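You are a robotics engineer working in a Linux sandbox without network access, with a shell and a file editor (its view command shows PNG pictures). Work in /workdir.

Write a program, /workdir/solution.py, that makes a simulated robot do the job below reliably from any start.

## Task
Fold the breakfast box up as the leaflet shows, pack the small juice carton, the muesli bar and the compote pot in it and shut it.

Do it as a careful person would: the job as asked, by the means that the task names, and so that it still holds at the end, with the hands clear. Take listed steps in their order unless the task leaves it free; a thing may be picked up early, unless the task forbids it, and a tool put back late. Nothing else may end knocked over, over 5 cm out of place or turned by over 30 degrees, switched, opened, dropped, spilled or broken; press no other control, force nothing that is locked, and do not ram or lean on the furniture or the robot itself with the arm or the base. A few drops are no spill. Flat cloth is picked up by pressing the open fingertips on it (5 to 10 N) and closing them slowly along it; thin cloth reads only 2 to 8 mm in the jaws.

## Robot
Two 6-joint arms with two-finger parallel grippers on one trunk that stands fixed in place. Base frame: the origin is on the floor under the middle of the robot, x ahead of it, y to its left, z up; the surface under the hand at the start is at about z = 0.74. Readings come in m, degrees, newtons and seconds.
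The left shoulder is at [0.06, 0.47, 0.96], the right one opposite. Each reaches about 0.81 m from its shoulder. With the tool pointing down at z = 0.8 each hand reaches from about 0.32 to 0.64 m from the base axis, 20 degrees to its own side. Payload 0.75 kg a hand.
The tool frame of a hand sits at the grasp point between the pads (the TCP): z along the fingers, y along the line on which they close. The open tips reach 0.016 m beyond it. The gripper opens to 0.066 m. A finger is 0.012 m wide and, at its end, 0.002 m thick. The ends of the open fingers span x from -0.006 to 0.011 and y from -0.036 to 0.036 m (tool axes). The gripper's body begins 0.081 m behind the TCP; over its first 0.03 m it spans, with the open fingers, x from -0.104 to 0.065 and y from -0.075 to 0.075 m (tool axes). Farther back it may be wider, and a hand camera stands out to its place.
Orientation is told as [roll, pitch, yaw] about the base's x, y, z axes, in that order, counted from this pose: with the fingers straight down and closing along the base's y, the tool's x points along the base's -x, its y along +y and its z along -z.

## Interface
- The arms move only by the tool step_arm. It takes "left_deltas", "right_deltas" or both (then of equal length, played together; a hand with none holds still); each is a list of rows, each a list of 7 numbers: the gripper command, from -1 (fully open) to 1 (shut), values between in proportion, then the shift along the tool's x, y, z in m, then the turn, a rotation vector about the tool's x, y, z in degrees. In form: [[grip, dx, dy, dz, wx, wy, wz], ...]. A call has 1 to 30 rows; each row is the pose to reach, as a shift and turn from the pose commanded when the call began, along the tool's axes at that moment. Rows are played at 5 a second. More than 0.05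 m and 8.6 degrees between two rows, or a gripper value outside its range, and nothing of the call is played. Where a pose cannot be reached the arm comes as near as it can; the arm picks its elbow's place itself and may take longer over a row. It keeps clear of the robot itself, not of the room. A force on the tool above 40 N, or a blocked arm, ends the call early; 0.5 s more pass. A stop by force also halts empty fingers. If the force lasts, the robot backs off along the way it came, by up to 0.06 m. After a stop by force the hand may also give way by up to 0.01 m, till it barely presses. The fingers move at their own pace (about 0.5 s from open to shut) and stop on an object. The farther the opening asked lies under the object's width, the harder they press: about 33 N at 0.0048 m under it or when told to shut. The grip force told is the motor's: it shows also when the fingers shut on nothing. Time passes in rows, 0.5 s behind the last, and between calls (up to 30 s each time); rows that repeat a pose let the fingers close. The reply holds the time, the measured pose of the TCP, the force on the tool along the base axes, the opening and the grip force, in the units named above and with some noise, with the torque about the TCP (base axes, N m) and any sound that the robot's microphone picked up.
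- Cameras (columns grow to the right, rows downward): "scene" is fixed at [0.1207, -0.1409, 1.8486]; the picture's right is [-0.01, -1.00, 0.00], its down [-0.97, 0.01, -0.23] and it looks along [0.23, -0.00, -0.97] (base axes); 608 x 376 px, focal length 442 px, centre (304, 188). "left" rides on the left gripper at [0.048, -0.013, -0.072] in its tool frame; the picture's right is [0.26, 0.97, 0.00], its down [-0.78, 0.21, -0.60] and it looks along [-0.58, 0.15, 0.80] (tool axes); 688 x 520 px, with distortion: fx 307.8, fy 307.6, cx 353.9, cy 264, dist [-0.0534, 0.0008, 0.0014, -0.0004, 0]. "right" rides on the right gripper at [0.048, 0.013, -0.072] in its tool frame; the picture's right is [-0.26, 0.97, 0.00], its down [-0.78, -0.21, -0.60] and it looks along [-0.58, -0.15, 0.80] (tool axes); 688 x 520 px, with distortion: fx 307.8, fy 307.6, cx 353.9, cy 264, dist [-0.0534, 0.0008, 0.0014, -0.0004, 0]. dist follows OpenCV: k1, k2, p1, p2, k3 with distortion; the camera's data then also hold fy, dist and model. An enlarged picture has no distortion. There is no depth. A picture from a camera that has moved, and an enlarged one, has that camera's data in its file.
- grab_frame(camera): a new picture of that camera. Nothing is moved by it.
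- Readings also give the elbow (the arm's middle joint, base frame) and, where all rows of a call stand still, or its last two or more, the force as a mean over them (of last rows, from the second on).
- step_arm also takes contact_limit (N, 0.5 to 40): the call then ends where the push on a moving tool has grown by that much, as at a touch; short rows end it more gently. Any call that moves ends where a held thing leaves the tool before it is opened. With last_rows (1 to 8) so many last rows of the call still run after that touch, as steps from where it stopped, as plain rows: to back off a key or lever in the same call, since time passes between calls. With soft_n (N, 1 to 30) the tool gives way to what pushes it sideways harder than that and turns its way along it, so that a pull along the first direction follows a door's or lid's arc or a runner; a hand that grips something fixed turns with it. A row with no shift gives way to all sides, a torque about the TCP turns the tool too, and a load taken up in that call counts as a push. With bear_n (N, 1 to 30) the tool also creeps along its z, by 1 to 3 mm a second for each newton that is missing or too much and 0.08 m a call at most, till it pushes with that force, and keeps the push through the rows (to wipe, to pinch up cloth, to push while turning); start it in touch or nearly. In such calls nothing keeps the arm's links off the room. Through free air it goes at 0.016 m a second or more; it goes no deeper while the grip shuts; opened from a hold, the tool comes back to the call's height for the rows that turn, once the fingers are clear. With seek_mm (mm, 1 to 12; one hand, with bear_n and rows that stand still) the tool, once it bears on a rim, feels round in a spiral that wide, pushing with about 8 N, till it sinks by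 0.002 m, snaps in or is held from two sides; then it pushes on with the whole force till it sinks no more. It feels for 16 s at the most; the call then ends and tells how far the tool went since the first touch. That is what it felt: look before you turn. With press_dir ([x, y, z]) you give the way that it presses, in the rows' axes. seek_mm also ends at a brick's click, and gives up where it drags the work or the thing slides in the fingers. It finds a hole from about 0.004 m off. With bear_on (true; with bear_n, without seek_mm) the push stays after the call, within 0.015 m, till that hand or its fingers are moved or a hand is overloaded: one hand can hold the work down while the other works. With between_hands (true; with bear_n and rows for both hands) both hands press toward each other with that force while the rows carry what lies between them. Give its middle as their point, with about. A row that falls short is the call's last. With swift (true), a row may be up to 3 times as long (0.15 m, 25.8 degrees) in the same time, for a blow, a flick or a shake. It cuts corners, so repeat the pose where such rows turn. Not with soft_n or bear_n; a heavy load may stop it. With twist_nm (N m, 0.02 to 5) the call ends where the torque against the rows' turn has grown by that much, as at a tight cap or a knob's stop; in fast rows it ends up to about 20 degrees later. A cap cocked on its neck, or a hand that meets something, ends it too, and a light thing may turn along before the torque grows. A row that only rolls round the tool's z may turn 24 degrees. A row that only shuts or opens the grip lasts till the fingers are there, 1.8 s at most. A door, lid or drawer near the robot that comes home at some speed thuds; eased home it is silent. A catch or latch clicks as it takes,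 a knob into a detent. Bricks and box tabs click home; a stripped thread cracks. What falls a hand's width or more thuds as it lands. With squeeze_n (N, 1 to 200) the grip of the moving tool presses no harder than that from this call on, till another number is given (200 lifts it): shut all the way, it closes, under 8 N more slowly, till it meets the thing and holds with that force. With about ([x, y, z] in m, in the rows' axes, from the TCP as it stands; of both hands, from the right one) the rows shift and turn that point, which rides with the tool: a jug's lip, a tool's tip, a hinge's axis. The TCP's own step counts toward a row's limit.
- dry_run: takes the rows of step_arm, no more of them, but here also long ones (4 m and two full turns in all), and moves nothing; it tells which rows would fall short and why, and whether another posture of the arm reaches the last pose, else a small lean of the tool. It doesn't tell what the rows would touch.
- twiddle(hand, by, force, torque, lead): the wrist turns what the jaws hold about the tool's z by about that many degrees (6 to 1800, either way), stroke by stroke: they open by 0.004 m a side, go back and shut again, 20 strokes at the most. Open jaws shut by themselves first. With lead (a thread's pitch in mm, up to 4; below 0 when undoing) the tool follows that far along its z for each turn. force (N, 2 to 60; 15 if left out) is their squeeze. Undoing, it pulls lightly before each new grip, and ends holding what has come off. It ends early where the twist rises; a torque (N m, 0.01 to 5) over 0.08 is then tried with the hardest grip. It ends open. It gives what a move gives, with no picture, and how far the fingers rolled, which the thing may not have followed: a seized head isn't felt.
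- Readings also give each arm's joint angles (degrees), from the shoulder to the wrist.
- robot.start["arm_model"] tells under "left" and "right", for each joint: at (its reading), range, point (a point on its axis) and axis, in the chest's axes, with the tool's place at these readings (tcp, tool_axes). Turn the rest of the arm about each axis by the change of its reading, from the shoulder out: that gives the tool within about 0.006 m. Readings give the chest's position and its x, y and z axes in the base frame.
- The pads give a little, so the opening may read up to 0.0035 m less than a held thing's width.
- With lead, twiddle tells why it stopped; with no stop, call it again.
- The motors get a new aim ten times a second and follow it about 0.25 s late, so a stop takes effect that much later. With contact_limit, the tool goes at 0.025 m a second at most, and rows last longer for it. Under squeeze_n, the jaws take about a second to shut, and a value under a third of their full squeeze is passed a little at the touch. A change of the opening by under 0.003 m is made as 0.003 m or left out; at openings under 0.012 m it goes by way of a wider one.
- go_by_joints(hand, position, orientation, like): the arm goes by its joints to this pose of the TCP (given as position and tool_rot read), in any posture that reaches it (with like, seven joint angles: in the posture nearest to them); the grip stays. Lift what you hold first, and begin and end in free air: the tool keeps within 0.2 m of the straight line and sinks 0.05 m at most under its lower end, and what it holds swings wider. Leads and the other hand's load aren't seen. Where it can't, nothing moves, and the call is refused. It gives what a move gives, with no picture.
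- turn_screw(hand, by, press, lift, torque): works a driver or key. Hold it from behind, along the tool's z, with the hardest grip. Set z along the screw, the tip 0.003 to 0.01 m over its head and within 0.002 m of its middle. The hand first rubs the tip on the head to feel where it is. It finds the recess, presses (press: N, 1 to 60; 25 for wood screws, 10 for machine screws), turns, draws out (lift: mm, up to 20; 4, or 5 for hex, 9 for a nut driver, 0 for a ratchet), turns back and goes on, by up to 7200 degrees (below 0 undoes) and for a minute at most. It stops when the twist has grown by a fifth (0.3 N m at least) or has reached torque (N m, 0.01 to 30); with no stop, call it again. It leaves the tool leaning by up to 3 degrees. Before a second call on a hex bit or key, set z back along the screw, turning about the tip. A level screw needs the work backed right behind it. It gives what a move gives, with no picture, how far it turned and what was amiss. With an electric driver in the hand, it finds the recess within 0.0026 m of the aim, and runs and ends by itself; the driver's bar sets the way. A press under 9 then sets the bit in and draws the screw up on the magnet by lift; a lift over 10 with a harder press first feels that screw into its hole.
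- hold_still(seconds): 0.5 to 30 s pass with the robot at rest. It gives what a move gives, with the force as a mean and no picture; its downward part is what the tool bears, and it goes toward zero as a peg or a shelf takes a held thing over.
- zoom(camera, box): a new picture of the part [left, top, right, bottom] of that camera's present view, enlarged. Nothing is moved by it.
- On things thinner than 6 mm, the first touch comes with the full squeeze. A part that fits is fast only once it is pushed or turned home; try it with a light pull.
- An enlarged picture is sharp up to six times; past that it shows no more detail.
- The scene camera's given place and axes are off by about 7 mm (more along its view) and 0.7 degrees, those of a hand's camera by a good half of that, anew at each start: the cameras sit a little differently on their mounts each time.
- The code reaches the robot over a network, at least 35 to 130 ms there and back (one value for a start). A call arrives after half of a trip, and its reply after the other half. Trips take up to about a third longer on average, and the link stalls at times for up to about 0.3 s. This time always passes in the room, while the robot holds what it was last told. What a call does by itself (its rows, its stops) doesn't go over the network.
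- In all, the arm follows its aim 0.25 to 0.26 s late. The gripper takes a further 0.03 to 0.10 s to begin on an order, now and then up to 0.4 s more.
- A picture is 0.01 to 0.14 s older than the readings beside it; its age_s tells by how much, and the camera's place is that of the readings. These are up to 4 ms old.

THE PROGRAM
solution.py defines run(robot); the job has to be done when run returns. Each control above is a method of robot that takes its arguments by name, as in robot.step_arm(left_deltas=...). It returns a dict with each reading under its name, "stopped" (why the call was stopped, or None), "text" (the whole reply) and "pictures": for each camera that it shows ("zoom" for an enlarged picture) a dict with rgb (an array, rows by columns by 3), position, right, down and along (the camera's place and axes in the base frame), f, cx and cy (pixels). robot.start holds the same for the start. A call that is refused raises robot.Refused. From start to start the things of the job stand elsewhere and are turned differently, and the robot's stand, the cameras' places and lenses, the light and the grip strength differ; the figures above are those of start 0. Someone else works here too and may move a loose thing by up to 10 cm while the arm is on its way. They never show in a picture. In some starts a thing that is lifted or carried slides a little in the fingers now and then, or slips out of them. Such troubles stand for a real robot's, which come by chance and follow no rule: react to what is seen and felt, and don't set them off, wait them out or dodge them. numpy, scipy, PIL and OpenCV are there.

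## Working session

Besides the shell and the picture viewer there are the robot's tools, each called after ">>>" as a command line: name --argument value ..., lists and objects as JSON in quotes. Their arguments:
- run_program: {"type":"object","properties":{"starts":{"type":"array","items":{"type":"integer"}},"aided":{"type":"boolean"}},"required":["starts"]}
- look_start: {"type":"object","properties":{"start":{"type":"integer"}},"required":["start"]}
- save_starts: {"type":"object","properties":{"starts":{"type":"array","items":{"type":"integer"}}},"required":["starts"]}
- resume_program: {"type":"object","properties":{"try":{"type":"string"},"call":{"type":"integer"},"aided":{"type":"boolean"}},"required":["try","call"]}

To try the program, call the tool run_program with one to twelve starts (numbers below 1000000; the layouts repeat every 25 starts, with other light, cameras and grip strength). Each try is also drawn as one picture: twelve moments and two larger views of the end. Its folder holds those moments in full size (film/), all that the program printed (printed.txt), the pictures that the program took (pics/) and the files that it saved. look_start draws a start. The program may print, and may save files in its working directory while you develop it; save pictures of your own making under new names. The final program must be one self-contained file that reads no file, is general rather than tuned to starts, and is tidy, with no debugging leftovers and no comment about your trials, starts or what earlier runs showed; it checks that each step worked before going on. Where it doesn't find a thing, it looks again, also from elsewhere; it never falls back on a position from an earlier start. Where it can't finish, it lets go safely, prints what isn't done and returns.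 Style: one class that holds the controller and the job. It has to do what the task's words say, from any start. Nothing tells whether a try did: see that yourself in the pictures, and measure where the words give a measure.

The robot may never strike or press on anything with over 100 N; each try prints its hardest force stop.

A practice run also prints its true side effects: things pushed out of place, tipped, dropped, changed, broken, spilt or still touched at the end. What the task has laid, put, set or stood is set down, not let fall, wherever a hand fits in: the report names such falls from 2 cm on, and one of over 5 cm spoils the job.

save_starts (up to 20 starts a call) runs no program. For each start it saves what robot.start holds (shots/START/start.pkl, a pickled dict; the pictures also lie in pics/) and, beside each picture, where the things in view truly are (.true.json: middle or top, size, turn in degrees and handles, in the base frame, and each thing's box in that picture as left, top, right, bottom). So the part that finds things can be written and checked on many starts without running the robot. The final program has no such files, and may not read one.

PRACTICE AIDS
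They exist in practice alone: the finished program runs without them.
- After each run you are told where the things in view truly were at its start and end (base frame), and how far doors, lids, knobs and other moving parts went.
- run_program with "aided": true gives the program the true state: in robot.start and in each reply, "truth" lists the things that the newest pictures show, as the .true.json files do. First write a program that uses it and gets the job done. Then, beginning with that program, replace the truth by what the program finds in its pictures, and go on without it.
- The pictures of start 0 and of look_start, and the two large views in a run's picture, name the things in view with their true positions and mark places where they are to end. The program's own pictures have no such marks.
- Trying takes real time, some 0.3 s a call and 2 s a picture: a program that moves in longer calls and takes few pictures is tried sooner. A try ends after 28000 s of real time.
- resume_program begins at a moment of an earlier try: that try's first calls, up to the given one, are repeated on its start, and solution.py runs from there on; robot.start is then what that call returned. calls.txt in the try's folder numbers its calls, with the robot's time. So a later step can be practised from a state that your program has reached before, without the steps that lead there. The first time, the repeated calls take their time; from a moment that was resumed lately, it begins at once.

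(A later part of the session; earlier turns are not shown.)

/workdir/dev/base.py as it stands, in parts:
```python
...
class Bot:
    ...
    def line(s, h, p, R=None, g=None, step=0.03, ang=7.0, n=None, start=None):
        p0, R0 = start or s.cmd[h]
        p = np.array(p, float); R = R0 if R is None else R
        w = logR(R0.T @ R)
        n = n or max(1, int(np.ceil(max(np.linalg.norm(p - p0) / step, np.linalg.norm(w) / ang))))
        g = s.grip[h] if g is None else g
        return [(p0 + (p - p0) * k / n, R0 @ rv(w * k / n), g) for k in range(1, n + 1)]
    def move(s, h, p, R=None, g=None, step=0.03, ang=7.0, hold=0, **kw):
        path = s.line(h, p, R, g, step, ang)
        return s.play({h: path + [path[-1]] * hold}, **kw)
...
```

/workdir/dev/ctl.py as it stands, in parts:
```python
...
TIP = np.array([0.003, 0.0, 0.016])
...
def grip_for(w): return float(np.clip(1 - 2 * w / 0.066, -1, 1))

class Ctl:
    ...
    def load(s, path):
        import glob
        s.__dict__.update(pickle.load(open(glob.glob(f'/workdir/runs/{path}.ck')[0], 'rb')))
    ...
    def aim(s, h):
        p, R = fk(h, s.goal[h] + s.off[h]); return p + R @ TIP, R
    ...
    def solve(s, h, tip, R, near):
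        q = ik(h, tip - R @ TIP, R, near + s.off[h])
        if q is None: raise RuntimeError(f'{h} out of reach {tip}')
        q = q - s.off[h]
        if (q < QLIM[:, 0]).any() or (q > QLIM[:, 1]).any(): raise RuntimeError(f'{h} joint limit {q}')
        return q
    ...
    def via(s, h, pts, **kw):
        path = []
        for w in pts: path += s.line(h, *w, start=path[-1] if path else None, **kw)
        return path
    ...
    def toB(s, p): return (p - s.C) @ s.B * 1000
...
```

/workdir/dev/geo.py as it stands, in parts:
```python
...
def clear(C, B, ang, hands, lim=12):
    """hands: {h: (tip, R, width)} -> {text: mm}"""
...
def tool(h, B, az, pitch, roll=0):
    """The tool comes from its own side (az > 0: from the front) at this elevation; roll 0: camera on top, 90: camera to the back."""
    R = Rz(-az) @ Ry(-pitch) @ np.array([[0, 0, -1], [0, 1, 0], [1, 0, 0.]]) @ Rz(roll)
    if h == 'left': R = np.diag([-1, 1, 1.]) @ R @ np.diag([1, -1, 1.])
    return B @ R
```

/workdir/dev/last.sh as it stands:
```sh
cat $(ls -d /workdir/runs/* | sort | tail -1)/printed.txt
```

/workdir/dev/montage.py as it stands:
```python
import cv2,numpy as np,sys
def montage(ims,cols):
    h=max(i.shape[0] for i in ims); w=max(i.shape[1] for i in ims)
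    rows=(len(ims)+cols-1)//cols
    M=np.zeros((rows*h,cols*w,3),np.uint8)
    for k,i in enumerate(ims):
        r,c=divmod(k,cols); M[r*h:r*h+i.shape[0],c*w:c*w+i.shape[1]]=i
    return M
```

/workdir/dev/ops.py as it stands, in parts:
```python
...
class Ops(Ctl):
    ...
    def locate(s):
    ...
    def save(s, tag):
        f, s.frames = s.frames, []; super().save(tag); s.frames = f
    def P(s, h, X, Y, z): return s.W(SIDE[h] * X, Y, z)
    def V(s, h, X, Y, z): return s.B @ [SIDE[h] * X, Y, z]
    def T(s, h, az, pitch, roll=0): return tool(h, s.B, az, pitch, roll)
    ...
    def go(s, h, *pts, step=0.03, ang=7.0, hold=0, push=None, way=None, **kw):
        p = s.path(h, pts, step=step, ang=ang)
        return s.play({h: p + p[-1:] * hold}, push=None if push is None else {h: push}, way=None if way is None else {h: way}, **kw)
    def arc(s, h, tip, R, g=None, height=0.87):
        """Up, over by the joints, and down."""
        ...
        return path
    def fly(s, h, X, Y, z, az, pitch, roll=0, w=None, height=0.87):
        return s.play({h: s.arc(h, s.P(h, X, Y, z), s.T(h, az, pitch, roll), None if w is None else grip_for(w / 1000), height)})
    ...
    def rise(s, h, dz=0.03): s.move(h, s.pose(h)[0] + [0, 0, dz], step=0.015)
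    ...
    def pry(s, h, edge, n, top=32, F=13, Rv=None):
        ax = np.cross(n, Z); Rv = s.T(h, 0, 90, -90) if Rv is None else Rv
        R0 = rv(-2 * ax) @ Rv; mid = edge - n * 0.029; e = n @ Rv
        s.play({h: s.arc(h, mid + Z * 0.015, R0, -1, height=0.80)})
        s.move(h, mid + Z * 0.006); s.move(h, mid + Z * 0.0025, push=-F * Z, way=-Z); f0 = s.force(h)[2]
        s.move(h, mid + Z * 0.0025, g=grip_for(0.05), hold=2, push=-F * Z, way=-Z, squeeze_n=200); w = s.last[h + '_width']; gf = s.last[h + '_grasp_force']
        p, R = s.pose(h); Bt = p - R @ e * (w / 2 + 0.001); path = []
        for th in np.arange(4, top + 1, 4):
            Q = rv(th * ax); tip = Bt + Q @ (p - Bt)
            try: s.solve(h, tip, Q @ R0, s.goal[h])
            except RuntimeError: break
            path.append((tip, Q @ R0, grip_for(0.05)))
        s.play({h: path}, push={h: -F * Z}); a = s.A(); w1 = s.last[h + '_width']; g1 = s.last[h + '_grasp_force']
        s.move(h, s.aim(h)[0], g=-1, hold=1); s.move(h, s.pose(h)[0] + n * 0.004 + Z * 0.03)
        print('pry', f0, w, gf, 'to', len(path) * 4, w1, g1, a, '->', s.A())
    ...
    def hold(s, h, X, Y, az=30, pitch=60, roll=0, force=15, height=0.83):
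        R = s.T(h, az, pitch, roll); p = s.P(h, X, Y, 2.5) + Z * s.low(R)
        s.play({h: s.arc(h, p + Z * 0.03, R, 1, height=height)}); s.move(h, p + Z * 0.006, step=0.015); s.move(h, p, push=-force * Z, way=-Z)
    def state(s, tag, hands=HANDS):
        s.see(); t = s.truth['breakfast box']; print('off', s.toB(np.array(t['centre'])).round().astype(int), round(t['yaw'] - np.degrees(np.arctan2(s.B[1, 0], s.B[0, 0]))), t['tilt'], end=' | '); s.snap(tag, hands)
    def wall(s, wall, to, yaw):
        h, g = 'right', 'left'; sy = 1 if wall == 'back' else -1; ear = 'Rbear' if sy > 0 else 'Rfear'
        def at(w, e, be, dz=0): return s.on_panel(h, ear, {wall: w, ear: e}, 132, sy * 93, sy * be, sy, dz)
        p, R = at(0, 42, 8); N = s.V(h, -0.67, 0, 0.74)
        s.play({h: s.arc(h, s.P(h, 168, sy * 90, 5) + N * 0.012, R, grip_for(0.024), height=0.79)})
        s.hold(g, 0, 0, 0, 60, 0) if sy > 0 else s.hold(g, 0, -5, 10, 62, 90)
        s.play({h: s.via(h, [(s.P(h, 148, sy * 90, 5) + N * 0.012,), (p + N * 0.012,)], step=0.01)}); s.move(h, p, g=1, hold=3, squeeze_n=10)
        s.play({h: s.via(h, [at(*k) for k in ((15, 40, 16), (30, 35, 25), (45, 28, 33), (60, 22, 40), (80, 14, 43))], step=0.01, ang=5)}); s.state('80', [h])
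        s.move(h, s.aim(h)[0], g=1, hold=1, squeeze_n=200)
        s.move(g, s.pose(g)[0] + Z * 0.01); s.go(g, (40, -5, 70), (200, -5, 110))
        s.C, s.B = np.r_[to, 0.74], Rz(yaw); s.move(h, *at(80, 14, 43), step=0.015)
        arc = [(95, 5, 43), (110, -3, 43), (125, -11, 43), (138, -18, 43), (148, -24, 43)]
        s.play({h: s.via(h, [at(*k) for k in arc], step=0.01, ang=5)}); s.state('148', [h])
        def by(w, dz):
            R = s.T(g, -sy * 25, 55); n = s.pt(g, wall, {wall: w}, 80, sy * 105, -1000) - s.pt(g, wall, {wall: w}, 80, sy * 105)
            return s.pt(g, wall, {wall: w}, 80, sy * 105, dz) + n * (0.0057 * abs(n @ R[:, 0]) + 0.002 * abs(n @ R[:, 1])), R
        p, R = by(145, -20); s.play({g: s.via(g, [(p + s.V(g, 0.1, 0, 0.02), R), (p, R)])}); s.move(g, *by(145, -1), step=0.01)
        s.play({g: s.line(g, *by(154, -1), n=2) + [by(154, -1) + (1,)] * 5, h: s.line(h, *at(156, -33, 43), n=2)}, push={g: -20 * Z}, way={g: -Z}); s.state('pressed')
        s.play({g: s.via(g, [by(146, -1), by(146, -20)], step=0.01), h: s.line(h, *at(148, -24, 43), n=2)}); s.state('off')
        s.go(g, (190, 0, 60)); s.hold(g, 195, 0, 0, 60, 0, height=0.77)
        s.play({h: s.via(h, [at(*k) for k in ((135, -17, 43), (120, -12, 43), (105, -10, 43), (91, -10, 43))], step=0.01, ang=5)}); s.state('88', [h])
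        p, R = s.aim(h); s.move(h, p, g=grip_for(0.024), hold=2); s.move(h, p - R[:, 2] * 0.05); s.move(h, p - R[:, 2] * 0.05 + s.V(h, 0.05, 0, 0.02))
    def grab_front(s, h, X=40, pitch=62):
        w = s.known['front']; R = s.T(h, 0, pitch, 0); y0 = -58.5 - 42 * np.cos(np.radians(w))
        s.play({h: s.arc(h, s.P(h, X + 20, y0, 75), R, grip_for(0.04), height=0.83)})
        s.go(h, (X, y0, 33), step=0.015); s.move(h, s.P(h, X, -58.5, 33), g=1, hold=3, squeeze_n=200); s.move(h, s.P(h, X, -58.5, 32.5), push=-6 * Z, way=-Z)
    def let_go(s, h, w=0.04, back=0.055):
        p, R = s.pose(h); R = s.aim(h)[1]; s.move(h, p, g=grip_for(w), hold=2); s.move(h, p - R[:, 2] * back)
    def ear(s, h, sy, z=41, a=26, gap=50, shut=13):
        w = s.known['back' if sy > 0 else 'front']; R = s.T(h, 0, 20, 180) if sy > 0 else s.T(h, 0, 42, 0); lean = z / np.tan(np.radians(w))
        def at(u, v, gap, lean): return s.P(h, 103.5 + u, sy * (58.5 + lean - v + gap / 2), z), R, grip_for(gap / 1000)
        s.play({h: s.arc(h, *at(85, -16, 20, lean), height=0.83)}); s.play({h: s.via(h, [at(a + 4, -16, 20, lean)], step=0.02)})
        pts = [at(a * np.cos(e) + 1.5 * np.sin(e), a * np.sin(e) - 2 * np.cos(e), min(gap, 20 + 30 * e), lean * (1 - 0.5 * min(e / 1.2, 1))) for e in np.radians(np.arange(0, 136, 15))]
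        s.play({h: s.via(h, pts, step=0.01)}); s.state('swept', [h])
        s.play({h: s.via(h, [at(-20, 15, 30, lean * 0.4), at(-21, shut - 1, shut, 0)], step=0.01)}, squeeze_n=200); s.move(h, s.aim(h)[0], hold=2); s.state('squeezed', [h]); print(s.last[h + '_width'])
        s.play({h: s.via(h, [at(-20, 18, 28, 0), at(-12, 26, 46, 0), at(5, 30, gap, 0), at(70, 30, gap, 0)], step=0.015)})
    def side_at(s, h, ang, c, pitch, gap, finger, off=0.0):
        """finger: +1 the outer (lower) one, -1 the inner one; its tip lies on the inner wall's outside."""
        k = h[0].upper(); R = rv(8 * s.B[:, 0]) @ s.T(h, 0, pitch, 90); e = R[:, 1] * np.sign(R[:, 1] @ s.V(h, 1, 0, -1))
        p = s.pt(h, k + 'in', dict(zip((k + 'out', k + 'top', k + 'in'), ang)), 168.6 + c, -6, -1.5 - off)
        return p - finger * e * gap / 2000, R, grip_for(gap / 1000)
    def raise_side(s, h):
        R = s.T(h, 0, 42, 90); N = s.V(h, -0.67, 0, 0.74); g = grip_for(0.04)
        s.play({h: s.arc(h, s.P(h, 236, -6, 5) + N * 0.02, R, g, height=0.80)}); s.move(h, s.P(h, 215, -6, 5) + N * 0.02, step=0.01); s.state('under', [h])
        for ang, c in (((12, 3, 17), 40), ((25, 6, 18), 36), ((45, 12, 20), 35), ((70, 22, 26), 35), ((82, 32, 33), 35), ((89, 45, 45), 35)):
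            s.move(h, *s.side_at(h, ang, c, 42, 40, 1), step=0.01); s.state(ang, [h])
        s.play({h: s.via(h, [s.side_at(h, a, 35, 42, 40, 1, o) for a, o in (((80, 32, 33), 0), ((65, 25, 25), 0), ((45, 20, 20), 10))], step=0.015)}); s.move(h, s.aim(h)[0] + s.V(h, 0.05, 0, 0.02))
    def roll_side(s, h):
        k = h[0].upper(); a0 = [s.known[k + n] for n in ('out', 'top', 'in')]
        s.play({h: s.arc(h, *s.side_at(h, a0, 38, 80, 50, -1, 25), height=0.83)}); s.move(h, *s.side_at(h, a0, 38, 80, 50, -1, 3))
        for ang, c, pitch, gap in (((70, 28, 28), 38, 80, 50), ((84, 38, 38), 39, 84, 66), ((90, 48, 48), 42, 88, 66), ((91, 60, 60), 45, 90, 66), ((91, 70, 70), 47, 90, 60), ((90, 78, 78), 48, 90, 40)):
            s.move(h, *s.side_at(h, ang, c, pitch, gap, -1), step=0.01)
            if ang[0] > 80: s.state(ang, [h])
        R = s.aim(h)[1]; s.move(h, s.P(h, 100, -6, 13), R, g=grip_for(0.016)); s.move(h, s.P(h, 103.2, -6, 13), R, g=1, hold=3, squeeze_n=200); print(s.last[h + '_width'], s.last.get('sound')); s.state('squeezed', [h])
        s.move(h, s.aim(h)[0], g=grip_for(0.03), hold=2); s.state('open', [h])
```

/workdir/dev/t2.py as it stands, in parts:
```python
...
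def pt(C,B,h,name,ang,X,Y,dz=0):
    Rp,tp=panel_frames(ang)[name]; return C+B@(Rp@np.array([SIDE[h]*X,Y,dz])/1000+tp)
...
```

>>> resume_program --try "036_start14" --call 67 --aided true

```text
start 14: the program crashed; ended at 238 s after 122 calls; force stops 1, the hardest at 48 N; side effects: takeaway right front ear is still touched; takeaway right dust is still touched; picture: runs/039_start14/film.png
truly, at the start (base frame, m): breakfast box middle [0.292, 0.058, 0.741], turned -88.0 degrees; small juice carton middle [0.486, -0.257, 0.756], turned 114.0 degrees; breakfast box inside top [0.296, 0.058, 0.742], turned -88.0 degrees; muesli bar middle [0.459, 0.269, 0.749], turned 77.0 degrees; compote pot middle [0.666, -0.156, 0.757], turned 39.0 degrees; breakfast box right outer wall middle [0.297, -0.077, 0.741], turned to 0.0 degrees (shut 90.0, open 0.0); breakfast box right wall top middle [0.298, -0.108, 0.741], turned to 0.0 degrees (shut 90.0, open 0.0); breakfast box left outer wall middle [0.288, 0.193, 0.741], turned to 0.0 degrees (shut 90.0, open 0.0); breakfast box right inner wall middle [0.299, -0.139, 0.741], turned to 0.0 degrees (shut 90.0, open 0.0); breakfast box right front ear middle [0.211, -0.074, 0.741], turned to -0.0 degrees (shut 90.0, open 0.0); breakfast box left back ear middle [0.374, 0.19, 0.741], turned to 0.0 degrees (shut 90.0, open 0.0); breakfast box left wall top middle [0.287, 0.224, 0.741], turned to 0.0 degrees (shut 90.0, open 0.0); breakfast box left inner wall middle [0.286, 0.255, 0.741], turned to 0.0 degrees (shut 90.0, open 0.0); breakfast box right back ear middle [0.383, -0.069, 0.741], turned to 0.0 degrees (shut 90.0, open 0.0); breakfast box left front ear middle [0.202, 0.184, 0.741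], turned to -0.0 degrees (shut 90.0, open 0.0); breakfast box back wall middle [0.38, 0.061, 0.741], turned to -0.0 degrees (shut 90.0, open 0.0)
truly, at the end (base frame, m): breakfast box middle [0.469, -0.131, 0.762], turned -151.0 degrees; breakfast box inside top [0.471, -0.135, 0.763], turned -151.0 degrees; muesli bar middle [0.331, 0.45, 0.749], turned -180.0 degrees; compote pot middle [0.442, -0.453, 0.757], turned 18.0 degrees; breakfast box right front ear middle [0.341, -0.12, 0.817], turned to 71.8 degrees (shut 90.0, open 0.0); breakfast box right outer wall middle [0.352, -0.197, 0.778], turned to -1.3 degrees (shut 90.0, open 0.0); breakfast box right lid wing middle [0.387, -0.153, 0.856], turned to -102.0 degrees (shut 90.0, open 0.0); breakfast box right back ear middle [0.381, -0.23, 0.793], turned to -15.2 degrees (shut 90.0, open 0.0); breakfast box right inner wall middle [0.299, -0.227, 0.785], turned to 0.5 degrees (shut 90.0, open 0.0); breakfast box front wall middle [0.43, -0.057, 0.782], turned to 15.9 degrees (shut 90.0, open 0.0); breakfast box lid middle [0.46, -0.1, 0.826], turned to 8.1 degrees (shut 90.0, open 0.0); breakfast box back wall middle [0.488, -0.162, 0.774], turned to 145.1 degrees (shut 90.0, open 0.0); breakfast box tuck flap middle [0.432, -0.038, 0.873], turned to -0.0 degrees (shut 90.0, open 0.0); breakfast box left lid wing middle [0.563, -0.04, 0.813], turned to -1.3 degrees (shut 90.0, open 0.0); breakfast box left front ear middle [0.542, 0.006, 0.765], turned to -1.0 degrees (shut 90.0, open 0.0); breakfast box left outer wall middle [0.586, -0.065, 0.749], turned to 7.2 degrees (shut 90.0, open 0.0)
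truly, parts that move: breakfast box right outer wall turns from 90 (shut) to 0 (open) degrees: 0 at the start, -1.8 to 6.6 on the way, -1.3 at the end; breakfast box right wall top turns from 90 (shut) to 0 (open) degrees: 0 at the start, 0 to 1 on the way, 0.9 at the end; breakfast box left outer wall turns from 90 (shut) to 0 (open) degrees: 0 at the start, -10.6 to 12.7 on the way, 7.2 at the end; breakfast box right inner wall turns from 90 (shut) to 0 (open) degrees: 0 at the start, 0 to 0.5 on the way, 0.5 at the end; breakfast box right front ear turns from 90 (shut) to 0 (open) degrees: -0 at the start, -0 to 71.8 on the way, 71.8 at the end; breakfast box left back ear turns from 90 (shut) to 0 (open) degrees: 0 at the start, -21 to 0 on the way, -9.3 at the end; breakfast box left wall top turns from 90 (shut) to 0 (open) degrees: 0 at the start, -0.3 to 11.6 on the way, 11.6 at the end; breakfast box left inner wall turns from 90 (shut) to 0 (open) degrees: 0 at the start, 0 to 4.9 on the way, 0.3 at the end
lt 0 Rbear 14
off [0 0 1] 0 0 | 80 r[134  59  34]F[-4  9 -9] Rbear 18 back 71
off [-5 -3  2] 0 1 | 148 r[129  37  32]F[-3  7 -6] Rbear -22 back 145
off [-4 -8  1] 0 0 | pressed l[-81  19  23]F[ 1  1 34] r[127  34  31]F[-5  4 -7] Lbear -21 Rbear -30 back 150
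off [ -3 -13   1] 3 0 | off l[-82  32  42]F[ 1 -1 -7] r[128  36  29]F[ 4 -6  6] Lbear -20 Rbear -22 back 147
off [ -3 -13   6] 3 2 | 88 r[128  58  34]F[  1 -10   3] Lbear -8 Lin 5 Lout -10 Ltop 4 Rbear -7 back 90
box [  0.3872  -0.0173 -86.8713] tilt 0 Lbear -8 Rbear -7 back 86
CHECKPOINT B call 149
pry 24.8 0.0553 16.2 to 40 0.0525 7.0 Lbear -8 Rbear -7 Rfear 40 back 86 -> Lbear -8 Rbear -7 Rfear 14 back 86
box [  0.387   -0.0149 -85.439 ] tilt 0 Lbear -8 Rbear -7 Rfear 14 back 86
STOPPED stopped in row 4 (right hand): the force on the tool passed its limit at 48 N (the readings are from after the stop); the commanded pose is now the measured one
off [93 50 11] -32 5 | 80 r[146 -60  27]F[ 15 -16  -1] Lbear -8 Lout 4 Lwing -3 Rbear -9 Rfear 71 Rout -2 Rwing -75 back 86 front 10
STOPPED stopped in row 7 (right hand): the arm was blocked; the commanded pose is now the measured one
off [131  79  22] -61 11 | 148 r[127 -40  50]F[-4  8 -4] Lbear -9 Lout 7 Ltop 12 Rbear -15 Rfear 72 Rwing -102 back 145 front 16 lid 8
Traceback (most recent call last):
  File "solution.py", line 10, in run
    s.wall('front',(0.39,0.0),-90); s.rise('left'); s.locate(); s.save('C')
    ~~~~~~^^^^^^^^^^^^^^^^^^^^^^^^
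  File "/workdir/dev/ops.py", line 160, in wall
    p, R = by(145, -20); s.play({g: s.via(g, [(p + s.V(g, 0.1, 0, 0.02), R), (p, R)])}); s.move(g, *by(145, -1), step=0.01)
                         ~~~~~~^^^^^^^^^^^^^^^^^^^^^^^^^^^^^^^^^^^^^^^^^^^^^^^^^^^^^^^^
  File "/workdir/dev/ctl.py", line 72, in play
    s.guard(h, tip, R, g); q1 = s.solve(h, tip, R, q); dq = q1 - (q if k or np.abs(qm - q).max() > 1.5 else qm)
                                ~~~~~~~^^^^^^^^^^^^^^
  File "/workdir/dev/ctl.py", line 49, in solve
    if (q < QLIM[:, 0]).any() or (q > QLIM[:, 1]).any(): raise RuntimeError(f'{h} joint limit {q}')
                                                         ^^^^^^^^^^^^^^^^^^^^^^^^^^^^^^^^^^^^^^^^^^
RuntimeError: left joint limit [  36.7658   11.3316  123.4809   34.1825   26.9148 -177.3872]
```

```bash
cd /workdir; python - <<'E'
t=open('dev/ops.py').read()
t=t.replace("""    def fly(s,""","""    def swing(s, h, tip, R, g=None, over=0.0):
        p0, R0 = s.aim(h); g = s.grip[h] if g is None else g; home = s.P(h, 280, -10, 130)
        path = s.via(h, [(np.r_[p0[:2], max(p0[2], 0.80)],), (home,)])
        a = s.solve(h, home, R0, s.goal[h]); b = ik(h, home - R @ TIP, R) - s.off[h]; n = int(np.abs((b - a) / [4, 4, 5, 6, 6, 7]).max()) + 1
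        for k in range(1, n + 1): path.append((home, fk(h, a + (b - a) * k / n + s.off[h])[1], g))
        return path + s.line(h, tip + Z * over, R, g, start=path[-1]) + s.line(h, tip, R, g, start=(tip + Z * over, R, g))
    def play(s, paths, **kw):
        bad = {}
        for h, v in paths.items():
            for tip, R, g in v[::-2]:
                for k, d in clear(s.C, s.B, s.known, {h: (tip, R, round((1 - g) * 3.3) / 100)}, 6).items():
                    if k[2] != 'f' and '|' in k and 'leaf' not in k: bad[k] = min(d, bad.get(k, 99))
        if bad: print('CLOSE', bad, s.toB(tip).round())
        return super().play(paths, **kw)
    def fly(s,""")
t=t.replace("s.play({h: s.arc(h, p + Z * 0.03, R, 1, height=height)})","s.play({h: s.swing(h, p + Z * 0.03, R, 1, 0.02)})")
t=t.replace("s.play({h: s.arc(h, s.P(h, X + 20, y0, 75), R, grip_for(0.04), height=0.83)})","s.play({h: s.swing(h, s.P(h, X + 20, y0, 75), R, grip_for(0.04), 0.05)})")
t=t.replace("s.arc(h, *at(85, -16, 20, lean), height=0.83)","s.swing(h, *at(85, -16, 20, lean))")
t=t.replace("s.arc(h, s.P(h, 236, -6, 5) + N * 0.02, R, g, height=0.80)","s.swing(h, s.P(h, 236, -6, 5) + N * 0.02, R, g, 0.02)")
t=t.replace("s.arc(h, *s.side_at(h, a0, 38, 80, 50, -1, 25), height=0.83)","s.swing(h, *s.side_at(h, a0, 38, 80, 50, -1, 25))")
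t=t.replace("s.arc(h, s.P(h, 168, sy * 90, 5) + N * 0.012, R, grip_for(0.024), height=0.79)","s.swing(h, s.P(h, 168, sy * 90, 5) + N * 0.012, R, grip_for(0.024), 0.02)")
t=t.replace("s.arc(h, mid + Z * 0.015, R0, -1, height=0.80)","s.swing(h, mid + Z * 0.015, R0, -1, 0.02)")
t=t.replace("s.play({g: s.via(g, [(p + s.V(g, 0.1, 0, 0.02), R), (p, R)])})","s.play({g: s.swing(g, p + s.V(g, 0.1, 0, 0.02), R)}); s.move(g, p)")
open('dev/ops.py','w').write(t)
E
cat > solution.py <<'E'
import sys; sys.path.insert(0,'/workdir/dev')
from ops import *
def run(robot):
    s=Ops(robot); s.load('039*/B'); h='right'; s.locate()
    s.pry(h,s.P(h,158.3,-82,0),s.V(h,1,0,0),top=40); s.locate()
    s.wall('front',(0.39,0.0),-90); s.rise('left'); s.locate(); s.save('C')
    for h,g in (('left','right'),('right','left')):
        s.grab_front(g); s.locate()
        if h=='left':
            p,R=s.aim(g); C,B=np.array([0.38,0,0.74]),Rz(-90); s.move(g,C+B@s.B.T@(p-s.C),B@s.B.T@R,step=0.01,ang=3); s.C,s.B=C,B; s.locate()
        s.only=('back','front',h[0].upper())
        for sy in (-1,1): s.ear(h,sy)
        s.go(h,(230,0,110))
        if h=='left': s.let_go(g); s.go(g,(200,-40,120))
    s.locate(); s.save('D')
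    s.pry(h,s.P(h,226,0,0),s.V(h,1,0,0),top=36,Rv=s.T(h,0,90,90))
    s.raise_side(h); s.locate(); s.save('E')
    s.roll_side(h); s.rise(h,0.07); s.state('up',[h]); s.save('F')
E
```

```text
(no output)
```

>>> resume_program --try "039_start14" --call 149 --aided true

```text
start 14: the program crashed; ended at 247 s after 45 calls; force stops 0; side effects: takeaway right front ear is still touched; picture: runs/040_start14/film.png
truly, at the start (base frame, m): breakfast box middle [0.292, 0.058, 0.741], turned -88.0 degrees; small juice carton middle [0.486, -0.257, 0.756], turned 114.0 degrees; breakfast box inside top [0.296, 0.058, 0.742], turned -88.0 degrees; muesli bar middle [0.459, 0.269, 0.749], turned 77.0 degrees; compote pot middle [0.666, -0.156, 0.757], turned 39.0 degrees; breakfast box right outer wall middle [0.297, -0.077, 0.741], turned to 0.0 degrees (shut 90.0, open 0.0); breakfast box right wall top middle [0.298, -0.108, 0.741], turned to 0.0 degrees (shut 90.0, open 0.0); breakfast box left outer wall middle [0.288, 0.193, 0.741], turned to 0.0 degrees (shut 90.0, open 0.0); breakfast box right inner wall middle [0.299, -0.139, 0.741], turned to 0.0 degrees (shut 90.0, open 0.0); breakfast box right front ear middle [0.211, -0.074, 0.741], turned to -0.0 degrees (shut 90.0, open 0.0); breakfast box left back ear middle [0.374, 0.19, 0.741], turned to 0.0 degrees (shut 90.0, open 0.0); breakfast box left wall top middle [0.287, 0.224, 0.741], turned to 0.0 degrees (shut 90.0, open 0.0); breakfast box left inner wall middle [0.286, 0.255, 0.741], turned to 0.0 degrees (shut 90.0, open 0.0); breakfast box right back ear middle [0.383, -0.069, 0.741], turned to 0.0 degrees (shut 90.0, open 0.0); breakfast box left front ear middle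 [0.202, 0.184, 0.741], turned to -0.0 degrees (shut 90.0, open 0.0); breakfast box back wall middle [0.38, 0.061, 0.741], turned to -0.0 degrees (shut 90.0, open 0.0)
truly, at the end (base frame, m): breakfast box middle [0.396, -0.001, 0.741], turned -91.0 degrees; small juice carton middle [0.298, -0.452, 0.756], turned 0.0 degrees; breakfast box inside top [0.4, -0.001, 0.742], turned -91.0 degrees; muesli bar middle [0.331, 0.45, 0.749], turned -180.0 degrees; compote pot middle [0.442, -0.453, 0.757], turned 18.0 degrees; breakfast box right front ear middle [0.352, -0.128, 0.765], turned to -22.3 degrees (shut 90.0, open 0.0); breakfast box right outer wall middle [0.394, -0.136, 0.741], turned to 0.5 degrees (shut 90.0, open 0.0); breakfast box right wall top middle [0.393, -0.167, 0.742], turned to 0.1 degrees (shut 90.0, open 0.0); breakfast box right inner wall middle [0.393, -0.198, 0.742], turned to -0.0 degrees (shut 90.0, open 0.0); breakfast box right back ear middle [0.458, -0.131, 0.768], turned to -7.3 degrees (shut 90.0, open 0.0); breakfast box left front ear middle [0.359, 0.129, 0.76], turned to -7.6 degrees (shut 90.0, open 0.0); breakfast box left inner wall middle [0.398, 0.196, 0.741], turned to 0.3 degrees (shut 90.0, open 0.0); breakfast box left lid wing middle [0.466, 0.117, 0.858], turned to 0.0 degrees (shut 90.0, open 0.0); breakfast box left wall top middle [0.398, 0.165, 0.741], turned to -0.2 degrees (shut 90.0, open 0.0); breakfast box right lid wing middle [0.462, -0.121, 0.858], turned to 0.2 degrees (shut 90.0, open 0.0); breakfast box left outer wall middle [0.398, 0.134, 0.741], turned to 0.0 degrees (shut 90.0, open 0.0)
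truly, parts that move: breakfast box right outer wall turns from 90 (shut) to 0 (open) degrees: 0 at the start, 0 to 1 on the way, 0.5 at the end; breakfast box right wall top turns from 90 (shut) to 0 (open) degrees: 0 at the start, 0 to 0.1 on the way, 0.1 at the end; breakfast box left outer wall turns from 90 (shut) to 0 (open) degrees: 0 at the start, -10.6 to 1.4 on the way, 0 at the end; breakfast box right inner wall turns from 90 (shut) to 0 (open) degrees: 0 at the start, 0 to 0 on the way, -0 at the end; breakfast box right front ear turns from 90 (shut) to 0 (open) degrees: -0 at the start, -22.5 to 42 on the way, -22.3 at the end; breakfast box left back ear turns from 90 (shut) to 0 (open) degrees: 0 at the start, -21 to 0 on the way, -7.6 at the end; breakfast box left wall top turns from 90 (shut) to 0 (open) degrees: 0 at the start, -0.3 to 3.7 on the way, -0.2 at the end; breakfast box left inner wall turns from 90 (shut) to 0 (open) degrees: 0 at the start, 0 to 4.9 on the way, 0.3 at the end
box [  0.387   -0.017  -86.6976] tilt 0 Lbear -8 Rbear -7 back 86
pry 22.7 0.0567 20.3 to 40 0.0524 6.4 Lbear -8 Rbear -7 Rfear 40 back 86 -> Lbear -8 Rbear -7 Rfear 15 back 86
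box [  0.3863  -0.0163 -85.3937] tilt 0 Lbear -8 Rbear -7 Rfear 15 back 86
CLOSE {'r.d405|Rwing': 5} [159. -70.  72.]
off [0 0 1] 0 0 | 80 r[131 -59  36]F[ 3 -5  8] Lbear -8 Rbear -7 Rfear 17 back 85 front 74
off [1 5 1] -1 0 | 148 r[130 -33  31]F[ 4 -8  5] Lbear -8 Lfear -8 Rbear -7 Rfear -22 back 85 front 78
Traceback (most recent call last):
  File "solution.py", line 6, in run
    s.wall('front',(0.39,0.0),-90); s.rise('left'); s.locate(); s.save('C')
    ~~~~~~^^^^^^^^^^^^^^^^^^^^^^^^
  File "/workdir/dev/ops.py", line 174, in wall
    p, R = by(145, -20); s.play({g: s.swing(g, p + s.V(g, 0.1, 0, 0.02), R)}); s.move(g, p); s.move(g, *by(145, -1), step=0.01)
                                    ~~~~~~~^^^^^^^^^^^^^^^^^^^^^^^^^^^^^^^^
  File "/workdir/dev/ops.py", line 70, in swing
    a = s.solve(h, home, R0, s.goal[h]); b = ik(h, home - R @ TIP, R) - s.off[h]; n = int(np.abs((b - a) / [4, 4, 5, 6, 6, 7]).max()) + 1
  File "/workdir/dev/ctl.py", line 49, in solve
    if (q < QLIM[:, 0]).any() or (q > QLIM[:, 1]).any(): raise RuntimeError(f'{h} joint limit {q}')
                                                         ^^^^^^^^^^^^^^^^^^^^^^^^^^^^^^^^^^^^^^^^^^
RuntimeError: left joint limit [  19.422     3.7835  126.9634   33.5267   39.64   -177.2358]
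```

```bash
cd /workdir; sh dev/last.sh | head -c -1900
```

```text
(no output)
```

```bash
cd /workdir; python - <<'E'
t=open('dev/ops.py').read()
a=t.index("    def swing"); b=t.index("    def play(s, paths, **kw)")
t=t[:a]+'''    def swing(s, h, tip, R, g=None, over=0.0):
        p0, R0 = s.aim(h); g = s.grip[h] if g is None else g
        path = s.line(h, np.r_[p0[:2], max(p0[2], 0.79)]); home = ik(h, np.array([0.33, -0.38 * SIDE[h], 1.02 - L3]), DOWN)[:3]
        a = s.solve(h, *path[-1][:2], s.goal[h]); b = ik(h, tip + Z * over - R @ TIP, R) - s.off[h]
        qs = [a, np.r_[home, a[3:]], np.r_[home, b[3:]], b]
        for a, b in zip(qs[:-1], qs[1:]):
            n = int(np.abs((b - a) / [4, 4, 5, 7, 7, 8]).max()) + 1
            for k in range(1, n + 1):
                p, Rk = fk(h, a + (b - a) * k / n + s.off[h]); path.append((p + Rk @ TIP, Rk, g))
        return path + s.line(h, tip, R, g, start=path[-1])
'''+t[b:]
open('dev/ops.py','w').write(t)
E
ls -l --time-style=full-iso runs/038*/{solution.py,film.png} runs/039*/{solution.py,film.png} runs/040*/{solution.py,film.png} | cut -c30-
```

```text
948 1970-01-01 00:00:00.000000000 +0000 runs/038_start10/film.png
038 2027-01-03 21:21:47.349092279 +0000 runs/038_start10/solution.py
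808 1970-01-01 00:00:00.000000000 +0000 runs/038_start18/film.png
038 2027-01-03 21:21:46.109765232 +0000 runs/038_start18/solution.py
402 1970-01-01 00:00:00.000000000 +0000 runs/038_start22/film.png
038 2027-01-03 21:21:45.606677842 +0000 runs/038_start22/solution.py
536 1970-01-01 00:00:00.000000000 +0000 runs/039_start14/film.png
549 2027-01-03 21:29:52.686075458 +0000 runs/039_start14/solution.py
163 1970-01-01 00:00:00.000000000 +0000 runs/040_start14/film.png
904 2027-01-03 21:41:12.917148927 +0000 runs/040_start14/solution.py
```

>>> resume_program --try "039_start14" --call 149 --aided true

```text
start 14: the program ran to its end; ended at 495 s after 328 calls; force stops 1, the hardest at 48 N; side effects: takeaway front is still touched; picture: runs/041_start14/film.png
truly, at the start (base frame, m): breakfast box middle [0.292, 0.058, 0.741], turned -88.0 degrees; small juice carton middle [0.486, -0.257, 0.756], turned 114.0 degrees; breakfast box inside top [0.296, 0.058, 0.742], turned -88.0 degrees; muesli bar middle [0.459, 0.269, 0.749], turned 77.0 degrees; compote pot middle [0.666, -0.156, 0.757], turned 39.0 degrees; breakfast box right outer wall middle [0.297, -0.077, 0.741], turned to 0.0 degrees (shut 90.0, open 0.0); breakfast box right wall top middle [0.298, -0.108, 0.741], turned to 0.0 degrees (shut 90.0, open 0.0); breakfast box left outer wall middle [0.288, 0.193, 0.741], turned to 0.0 degrees (shut 90.0, open 0.0); breakfast box right inner wall middle [0.299, -0.139, 0.741], turned to 0.0 degrees (shut 90.0, open 0.0); breakfast box right front ear middle [0.211, -0.074, 0.741], turned to -0.0 degrees (shut 90.0, open 0.0); breakfast box left back ear middle [0.374, 0.19, 0.741], turned to 0.0 degrees (shut 90.0, open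 0.0); breakfast box left wall top middle [0.287, 0.224, 0.741], turned to 0.0 degrees (shut 90.0, open 0.0); breakfast box left inner wall middle [0.286, 0.255, 0.741], turned to 0.0 degrees (shut 90.0, open 0.0); breakfast box right back ear middle [0.383, -0.069, 0.741], turned to 0.0 degrees (shut 90.0, open 0.0); breakfast box left front ear middle [0.202, 0.184, 0.741], turned to -0.0 degrees (shut 90.0, open 0.0); breakfast box back wall middle [0.38, 0.061, 0.741], turned to -0.0 degrees (shut 90.0, open 0.0)
truly, at the end (base frame, m): breakfast box middle [0.377, -0.003, 0.741], turned -91.0 degrees; breakfast box inside top [0.381, -0.003, 0.742], turned -91.0 degrees; muesli bar middle [0.331, 0.45, 0.749], turned -180.0 degrees; compote pot middle [0.442, -0.453, 0.757], turned 18.0 degrees; breakfast box front wall middle [0.319, -0.002, 0.77], turned to 89.7 degrees (shut 90.0, open 0.0); breakfast box left front ear middle [0.346, 0.103, 0.769], turned to 85.8 degrees (shut 90.0, open 0.0); breakfast box right front ear middle [0.343, -0.107, 0.769], turned to 86.9 degrees (shut 90.0, open 0.0); breakfast box left outer wall middle [0.38, 0.132, 0.741], turned to 0.3 degrees (shut 90.0, open 0.0); breakfast box right outer wall middle [0.375, -0.138, 0.741], turned to 0.1 degrees (shut 90.0, open 0.0); breakfast box right back ear middle [0.444, -0.133, 0.767], turned to 7.2 degrees (shut 90.0, open 0.0); breakfast box right inner wall middle [0.374, -0.193, 0.761], turned to 26.4 degrees (shut 90.0, open 0.0); breakfast box right wall top middle [0.374, -0.169, 0.742], turned to 15.2 degrees (shut 90.0, open 0.0); breakfast box right lid wing middle [0.489, -0.124, 0.844], turned to 0.2 degrees (shut 90.0, open 0.0); breakfast box left wall top middle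 [0.38, 0.163, 0.741], turned to 0.6 degrees (shut 90.0, open 0.0); breakfast box back wall middle [0.45, -0.004, 0.767], turned to 62.0 degrees (shut 90.0, open 0.0); breakfast box left back ear middle [0.447, 0.125, 0.767], turned to 9.6 degrees (shut 90.0, open 0.0)
truly, parts that move: breakfast box right outer wall turns from 90 (shut) to 0 (open) degrees: 0 at the start, -1 to 5.5 on the way, 0.1 at the end; breakfast box right wall top turns from 90 (shut) to 0 (open) degrees: 0 at the start, -0.8 to 21.9 on the way, 15.2 at the end; breakfast box left outer wall turns from 90 (shut) to 0 (open) degrees: 0 at the start, -10.3 to 1.3 on the way, 0.3 at the end; breakfast box right inner wall turns from 90 (shut) to 0 (open) degrees: 0 at the start, 0 to 35 on the way, 26.4 at the end; breakfast box right front ear turns from 90 (shut) to 0 (open) degrees: -0 at the start, -28.8 to 156.6 on the way, 86.9 at the end; breakfast box left back ear turns from 90 (shut) to 0 (open) degrees: 0 at the start, -7.7 to 25.3 on the way, 9.6 at the end; breakfast box left wall top turns from 90 (shut) to 0 (open) degrees: 0 at the start, -0.4 to 3.5 on the way, 0.6 at the end; breakfast box left inner wall turns from 90 (shut) to 0 (open) degrees: 0 at the start, 0 to 5.4 on the way, 0.9 at the end
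{'r.d405|Rwing': 2} [83. 53. 41.]
CLOSE {'r.d405|Rwing': 1} [82. 53. 41.]
off [-1  1  3] 0 2 | squeezed r[96 69 42]F[ 2  8 -8] Rbear 26 Rfear 87 back 96 front 92
0.0125
CLOSE {'r.d405|Rwing': 2} [84. 54. 41.]
box [  0.3729  -0.0071 -93.7699] tilt 0 Rbear 7 Rfear 87 back 86 front 89
CHECKPOINT D call 348
CLOSE {'r.cam|Rwing': 2} [199.  -1.   4.]
CLOSE {'r.cam|Rwing': 2} [194.  -1.  18.]
CLOSE {'r.cam|Rwing': 3} [201.   0.  52.]
pry 26.3 0.0535 9.6 to 36 0.0529 7.9 Rbear 7 Rfear 87 Rin 35 back 86 front 89 -> Rbear 7 Rfear 87 Rin 11 back 86 front 90
CLOSE {'r.cam|Rwing': 1} [231.   3.  62.]
off [0 1 1] 1 0 | under r[202  -6  18]F[ 4 -5  5] Rbear 7 Rfear 87 Rin 11 back 86 front 90
off [0 1 1] 1 0 | (12, 3, 17) r[190  -8  47]F[-3  7 -9] Rbear 8 Rfear 87 Rin 26 Rout 4 Rtop 10 back 75 front 90
off [-1  2  3] 2 2 | (25, 6, 18) r[175  -7  67]F[  2   0 -10] Rbear 10 Rfear 87 Rin 35 Rout 6 Rtop 22 back 63 front 92
off [-1  3  1] 2 0 | (45, 12, 20) r[146  -7  94]F[ 1  0 -8] Rbear 7 Rfear 87 Rin 14 Rtop 10 back 62 front 89
off [-1  3  1] 2 0 | (70, 22, 26) r[ 97  -8 105]F[ 6 -6  3] Rbear 7 Rfear 87 Rin 14 Rtop 10 back 62 front 89
off [-1  3  1] 2 0 | (82, 32, 33) r[70 -8 97]F[ 6 -4  5] Rbear 7 Rfear 87 Rin 14 Rtop 10 back 62 front 89
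off [-1  3  1] 2 0 | (89, 45, 45) r[56 -8 78]F[ 7 -4  4] Rbear 7 Rfear 87 Rin 14 Rtop 10 back 62 front 90
box [  0.3755  -0.0057 -92.214 ] tilt 0 Rbear 7 Rfear 87 Rin 14 Rtop 10 back 62 front 90
CHECKPOINT E call 415
STOPPED stopped in row 21 (right hand): the force on the tool passed its limit at 48 N (the readings are from after the stop); the commanded pose is now the measured one
off [-3  1  1] 1 0 | (84, 38, 38) r[104  -4  80]F[10 -6  0] Rbear 7 Rfear 87 Rin 26 Rtop 15 back 62 front 90
off [-3  1  1] 1 0 | (90, 48, 48) r[91 -4 64]F[11 -7  1] Rbear 7 Rfear 87 Rin 26 Rtop 15 back 62 front 90
off [-3  1  1] 1 0 | (91, 60, 60) r[93 -4 45]F[ 9 -6  3] Rbear 7 Rfear 87 Rin 26 Rtop 15 back 62 front 90
off [-3  1  1] 1 0 | (91, 70, 70) r[96 -4 31]F[-3  2  4] Rbear 7 Rfear 87 Rin 26 Rtop 15 back 62 front 90
off [-3  1  1] 1 0 | (90, 78, 78) r[96 -4 23]F[-1  1  3] Rbear 7 Rfear 87 Rin 26 Rtop 15 back 62 front 90
0.0008 None
off [-3  1  1] 1 0 | squeezed r[100  -3  18]F[-6  5  8] Rbear 7 Rfear 90 Rin 26 Rtop 15 back 62 front 91
off [-3  1  1] 1 0 | open r[102  -4  17]F[-3  2  2] Rbear 7 Rfear 87 Rin 26 Rtop 15 back 62 front 90
off [-3  1  1] 1 0 | up r[100  -3  92]F[ 0  0 -7] Rbear 7 Rfear 87 Rin 26 Rtop 15 back 62 front 90
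CHECKPOINT F call 477
```

```bash
cd /workdir; sh dev/last.sh | head -c -1900
```

```text
box [  0.387   -0.017  -86.6976] tilt 0 Lbear -8 Rbear -7 back 86
pry 24.2 0.0556 19.4 to 40 0.0522 7.9 Lbear -8 Rbear -7 Rfear 40 back 86 -> Lbear -8 Rbear -7 Rfear 15 back 86
box [  0.3864  -0.0158 -85.1444] tilt 0 Lbear -8 Rbear -7 Rfear 15 back 86
CLOSE {'l.cam|lid': -1, 'l.cam|tuck': 3, 'l.cam|Lwing': 0, 'l.rail|lid': 4, 'l.rail|tuck': 1} [-211.   25.   60.]
off [3 0 1] -1 0 | 80 r[132 -60  35]F[ 3 -9  4] Lbear -8 Rbear -7 Rfear 24 back 84 front 66
off [-1  5  2] 0 1 | 148 r[129 -34  30]F[ 3 -8  6] Lbear -8 Lfear -8 Rbear -7 Rfear -23 back 84 front 78
off [ 1 14  1] -2 0 | pressed l[-84 -28  12]F[-7 -5 23] r[129 -32  31]F[ 4 -2  8] Lbear -8 Lfear -17 Rbear -7 Rfear -29 back 84 front 148
off [ 3 17  1] -6 0 | off l[-80 -31  46]F[ 7  6 -8] r[129 -36  28]F[-5 10 -7] Lbear -8 Lfear -16 Rbear -7 Rfear -20 back 84 front 145
off [ 4 11  8] -8 1 | 88 r[129 -65  35]F[ -8   9 -12] Lbear -8 Lfear -5 Lin 5 Lout -10 Ltop 4 Rbear -7 Rfear -2 back 84 front 90
box [  0.4012  -0.0039 -97.7721] tilt 0 Lbear -8 Lfear -5 Rbear -7 Rfear -2 back 84 front 88
CHECKPOINT C call 235
box [  0.4     -0.0041 -97.7729] tilt 0 Lbear -8 Lfear -5 Rbear -7 Rfear -2 back 83 front 90
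box [  0.3819  -0.     -90.0976] tilt 0 Lbear -8 Lfear -5 Rbear -7 Rfear -2 back 83 front 90
off [2 2 1] -1 0 | swept l[-89 -62  39]F[-5 -3  4] Lbear -8 Lfear 137 back 83 front 90
off [0 0 1] 0 0 | squeezed l[-83 -52  40]F[-1  0  0] Lbear -8 Lfear 155 back 83 front 90
0.0133
CLOSE {'l.d405|Lwing': 4} [-132.   82.   41.]
off [3 0 2] -1 1 | swept l[-104   82   40]F[-8 -5  7] Lbear 25 Lfear 86 Lout -3 Ltop 2 back 99 front 91
CLOSE {'l.d405|Lwing': 1} [-82.  53.  41.]
CLOSE {'l.d405|Lwing': 1} [-83.  53.  41.]
off [ 0 -4  3] 1 1 | squeezed l[-91  62  41]F[ 1  9 -8] Lbear 23 Lfear 86 Lout -3 Ltop 2 back 101 front 92
0.0126
CLOSE {'l.d405|Lwing': 3} [-83.  54.  41.]
box [  0.38     0.0002 -90.3131] tilt 0 Lbear 10 Lfear 86 back 84 front 90
off [0 1 1] 0 0 | swept r[ 89 -62  40]F[ 6 -5  6] Rbear -7 Rfear 136 back 84 front 90
off [0 1 1] 0 0 | squeezed r[ 84 -52  40]F[ 4 -4 -1] Rbear -7 Rfear 156 back 84 front 90
0.0133
CLOSE {'r.d405|Rwing': 4} [132.  82.  41.]
off [-3  3  1] 2 0 | swept r[108  88  40]F[11 -5  7] Rbear 28 Rfear 87 back 94 front 91
CLOSE {'r.d405|Rwing': 2} [83. 53. 41.]
CLOSE {'r.d405|Rwing': 1} [82. 53. 41.]
off [-1  1  3] 0 2 | squeezed r[96 69 42]F[ 2  8 -8] Rbear 26 Rfear 87 back 96 front 92
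0.0125
CLOSE {'r.d405|Rwing': 2} [84. 54. 41.]
box [  0.3729  -0.0071 -93.7699] tilt 0 Rbear 7 Rfear 87 back 86 front 89
CHECKPOINT D call 348
CLOSE {'r.cam|Rwing': 2} [199.  -1.   4.]
CLOSE {'r.cam|Rwing': 2} [194.  -1.  18.]
CLOSE {'r.cam|Rwing': 3} [201.   0.  52.]
pry 26.3 0.0535 9.6 to 36 0.0529 7.9 Rbear 7 Rfear 87 Rin 35 back 86 front 89 -> Rbear 7 Rfear 87 Rin 11 back 86 front 90
CLOSE {'r.cam|Rwing': 1} [231.   3.  62.]
off [
```

```bash
cd /workdir/dev
cat > t5.py <<'E'
from t2 import *
B=Rz(-90); C=np.array([0.38,0.0,0.74]); h='right'
oth={'left':(C+B@np.array([-40,-58.5,33])/1000,tool('left',B,0,62,0),0.002)}
for sy,o,pitch,azs in ((1,0,42,(0,0,8,20,35)),(1,88,42,(0,0,8,20,35)),(1,88,50,(0,5,15,30,45)),(1,0,50,(0,5,15,30,45)),(-1,88,42,(0,0,0,0,-8)),(-1,0,42,(0,0,0,0,-8))):
  print(sy,o,pitch)
  for e,az in zip((-8,45,90,125,160),azs):
    k,k2=('Rbear','Rfear')[::sy]; A={'back':88,'front':90,k:e,k2:o}
    R=tool(h,B,az,pitch,0); p=pt(C,B,h,k,A,103.5+40,sy*(58.5+28),-5)
    c=clear(C,B,A,dict(oth,right=(p,R,0)),12); c={kk:v for kk,v in c.items() if kk[0]!='l' and not kk.endswith(k)}
    print('  ',e,az,ik(h,p-R@TIP,R).round(),c)
E
python t5.py
```

```text
1 0 42
   -8 0 [ 23.  41. 102.  75.  45.  52.] {}
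   45 0 [ 26.  37. 109.  82.  42.  47.] {'r.cam|Rwing': 11}
   90 8 [ 32.  35. 114.  97.  35.  43.] {}
   125 20 [ 39.  35. 115. 119.  26.  36.] {'r.rail|Rwing': 12}
   160 35 [ 45.  36. 113. 155.  18.  17.] {'r.rail|Rwing': 5, 'r.d405|Rfear': 7}
1 88 42
   -8 0 [ 23.  41. 102.  75.  45.  52.] {}
   45 0 [ 26.  37. 109.  82.  42.  47.] {'r.cam|Rwing': 11}
   90 8 [ 32.  35. 114.  97.  35.  43.] {}
   125 20 [ 39.  35. 115. 119.  26.  36.] {'r.f-|Rfear': 4, 'r.rail|Rwing': 12}
   160 35 [ 45.  36. 113. 155.  18.  17.] {'r.f-|Rfear': -1, 'r.f-b|Rfear': -1, 'r.rail|Rwing': 5}
1 88 50
   -8 0 [ 26.  39. 100.  63.  41.  66.] {'r.cam|Rwing': 3}
   45 5 [ 30.  34. 110.  74.  34.  61.] {'r.cam|Rwing': 3}
   90 15 [ 37.  32. 114.  89.  24.  60.] {}
   125 30 [ 44.  32. 114. 114.  11.  53.] {'r.f-|Rfear': 0, 'r.f-b|Rfear': 12, 'r.rail|Rwing': 10}
   160 45 [  49.   35.  108. -138.    4.  -38.] {'r.f+|Rfear': 8, 'r.f+b|Rfear': 9, 'r.f-|Rfear': 5, 'r.f-b|Rfear': 0, 'r.rail|Rwing': 4, 'r.cam|lid': 9, 'r.cam|Rwing': 11, 'right LIM [  49.   35.  108. -138.    4.  -38.]': -1000}
1 0 50
   -8 0 [ 26.  39. 100.  63.  41.  66.] {'r.cam|Rwing': 3}
   45 5 [ 30.  34. 110.  74.  34.  61.] {'r.cam|Rwing': 3}
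   90 15 [ 37.  32. 114.  89.  24.  60.] {}
   125 30 [ 44.  32. 114. 114.  11.  53.] {'r.rail|Rwing': 10}
   160 45 [  49.   35.  108. -138.    4.  -38.] {'r.rail|Rwing': 4, 'r.cam|lid': 9, 'r.cam|Rwing': 11, 'r.d405|Rfear': 3, 'right LIM [  49.   35.  108. -138.    4.  -38.]': -1000}
-1 88 42
   -8 0 [ 33.  29. 131. 104.  40.  26.] {}
   45 0 [ 31.  32. 124.  96.  40.  34.] {}
   90 0 [ 33.  34. 117.  94.  38.  40.] {}
   125 0 [ 37.  35. 115.  95.  37.  42.] {'r.rail|Rwing': 9}
   160 -8 [ 39.  37. 111.  87.  40.  46.] {'r.f-|front': 2, 'r.f-b|front': 8}
-1 0 42
   -8 0 [ 33.  29. 131. 104.  40.  26.] {}
   45 0 [ 31.  32. 124.  96.  40.  34.] {}
   90 0 [ 33.  34. 117.  94.  38.  40.] {}
   125 0 [ 37.  35. 115.  95.  37.  42.] {'r.rail|Rwing': 9}
   160 -8 [ 39.  37. 111.  87.  40.  46.] {'r.f-|front': 2, 'r.f-b|front': 8}
```

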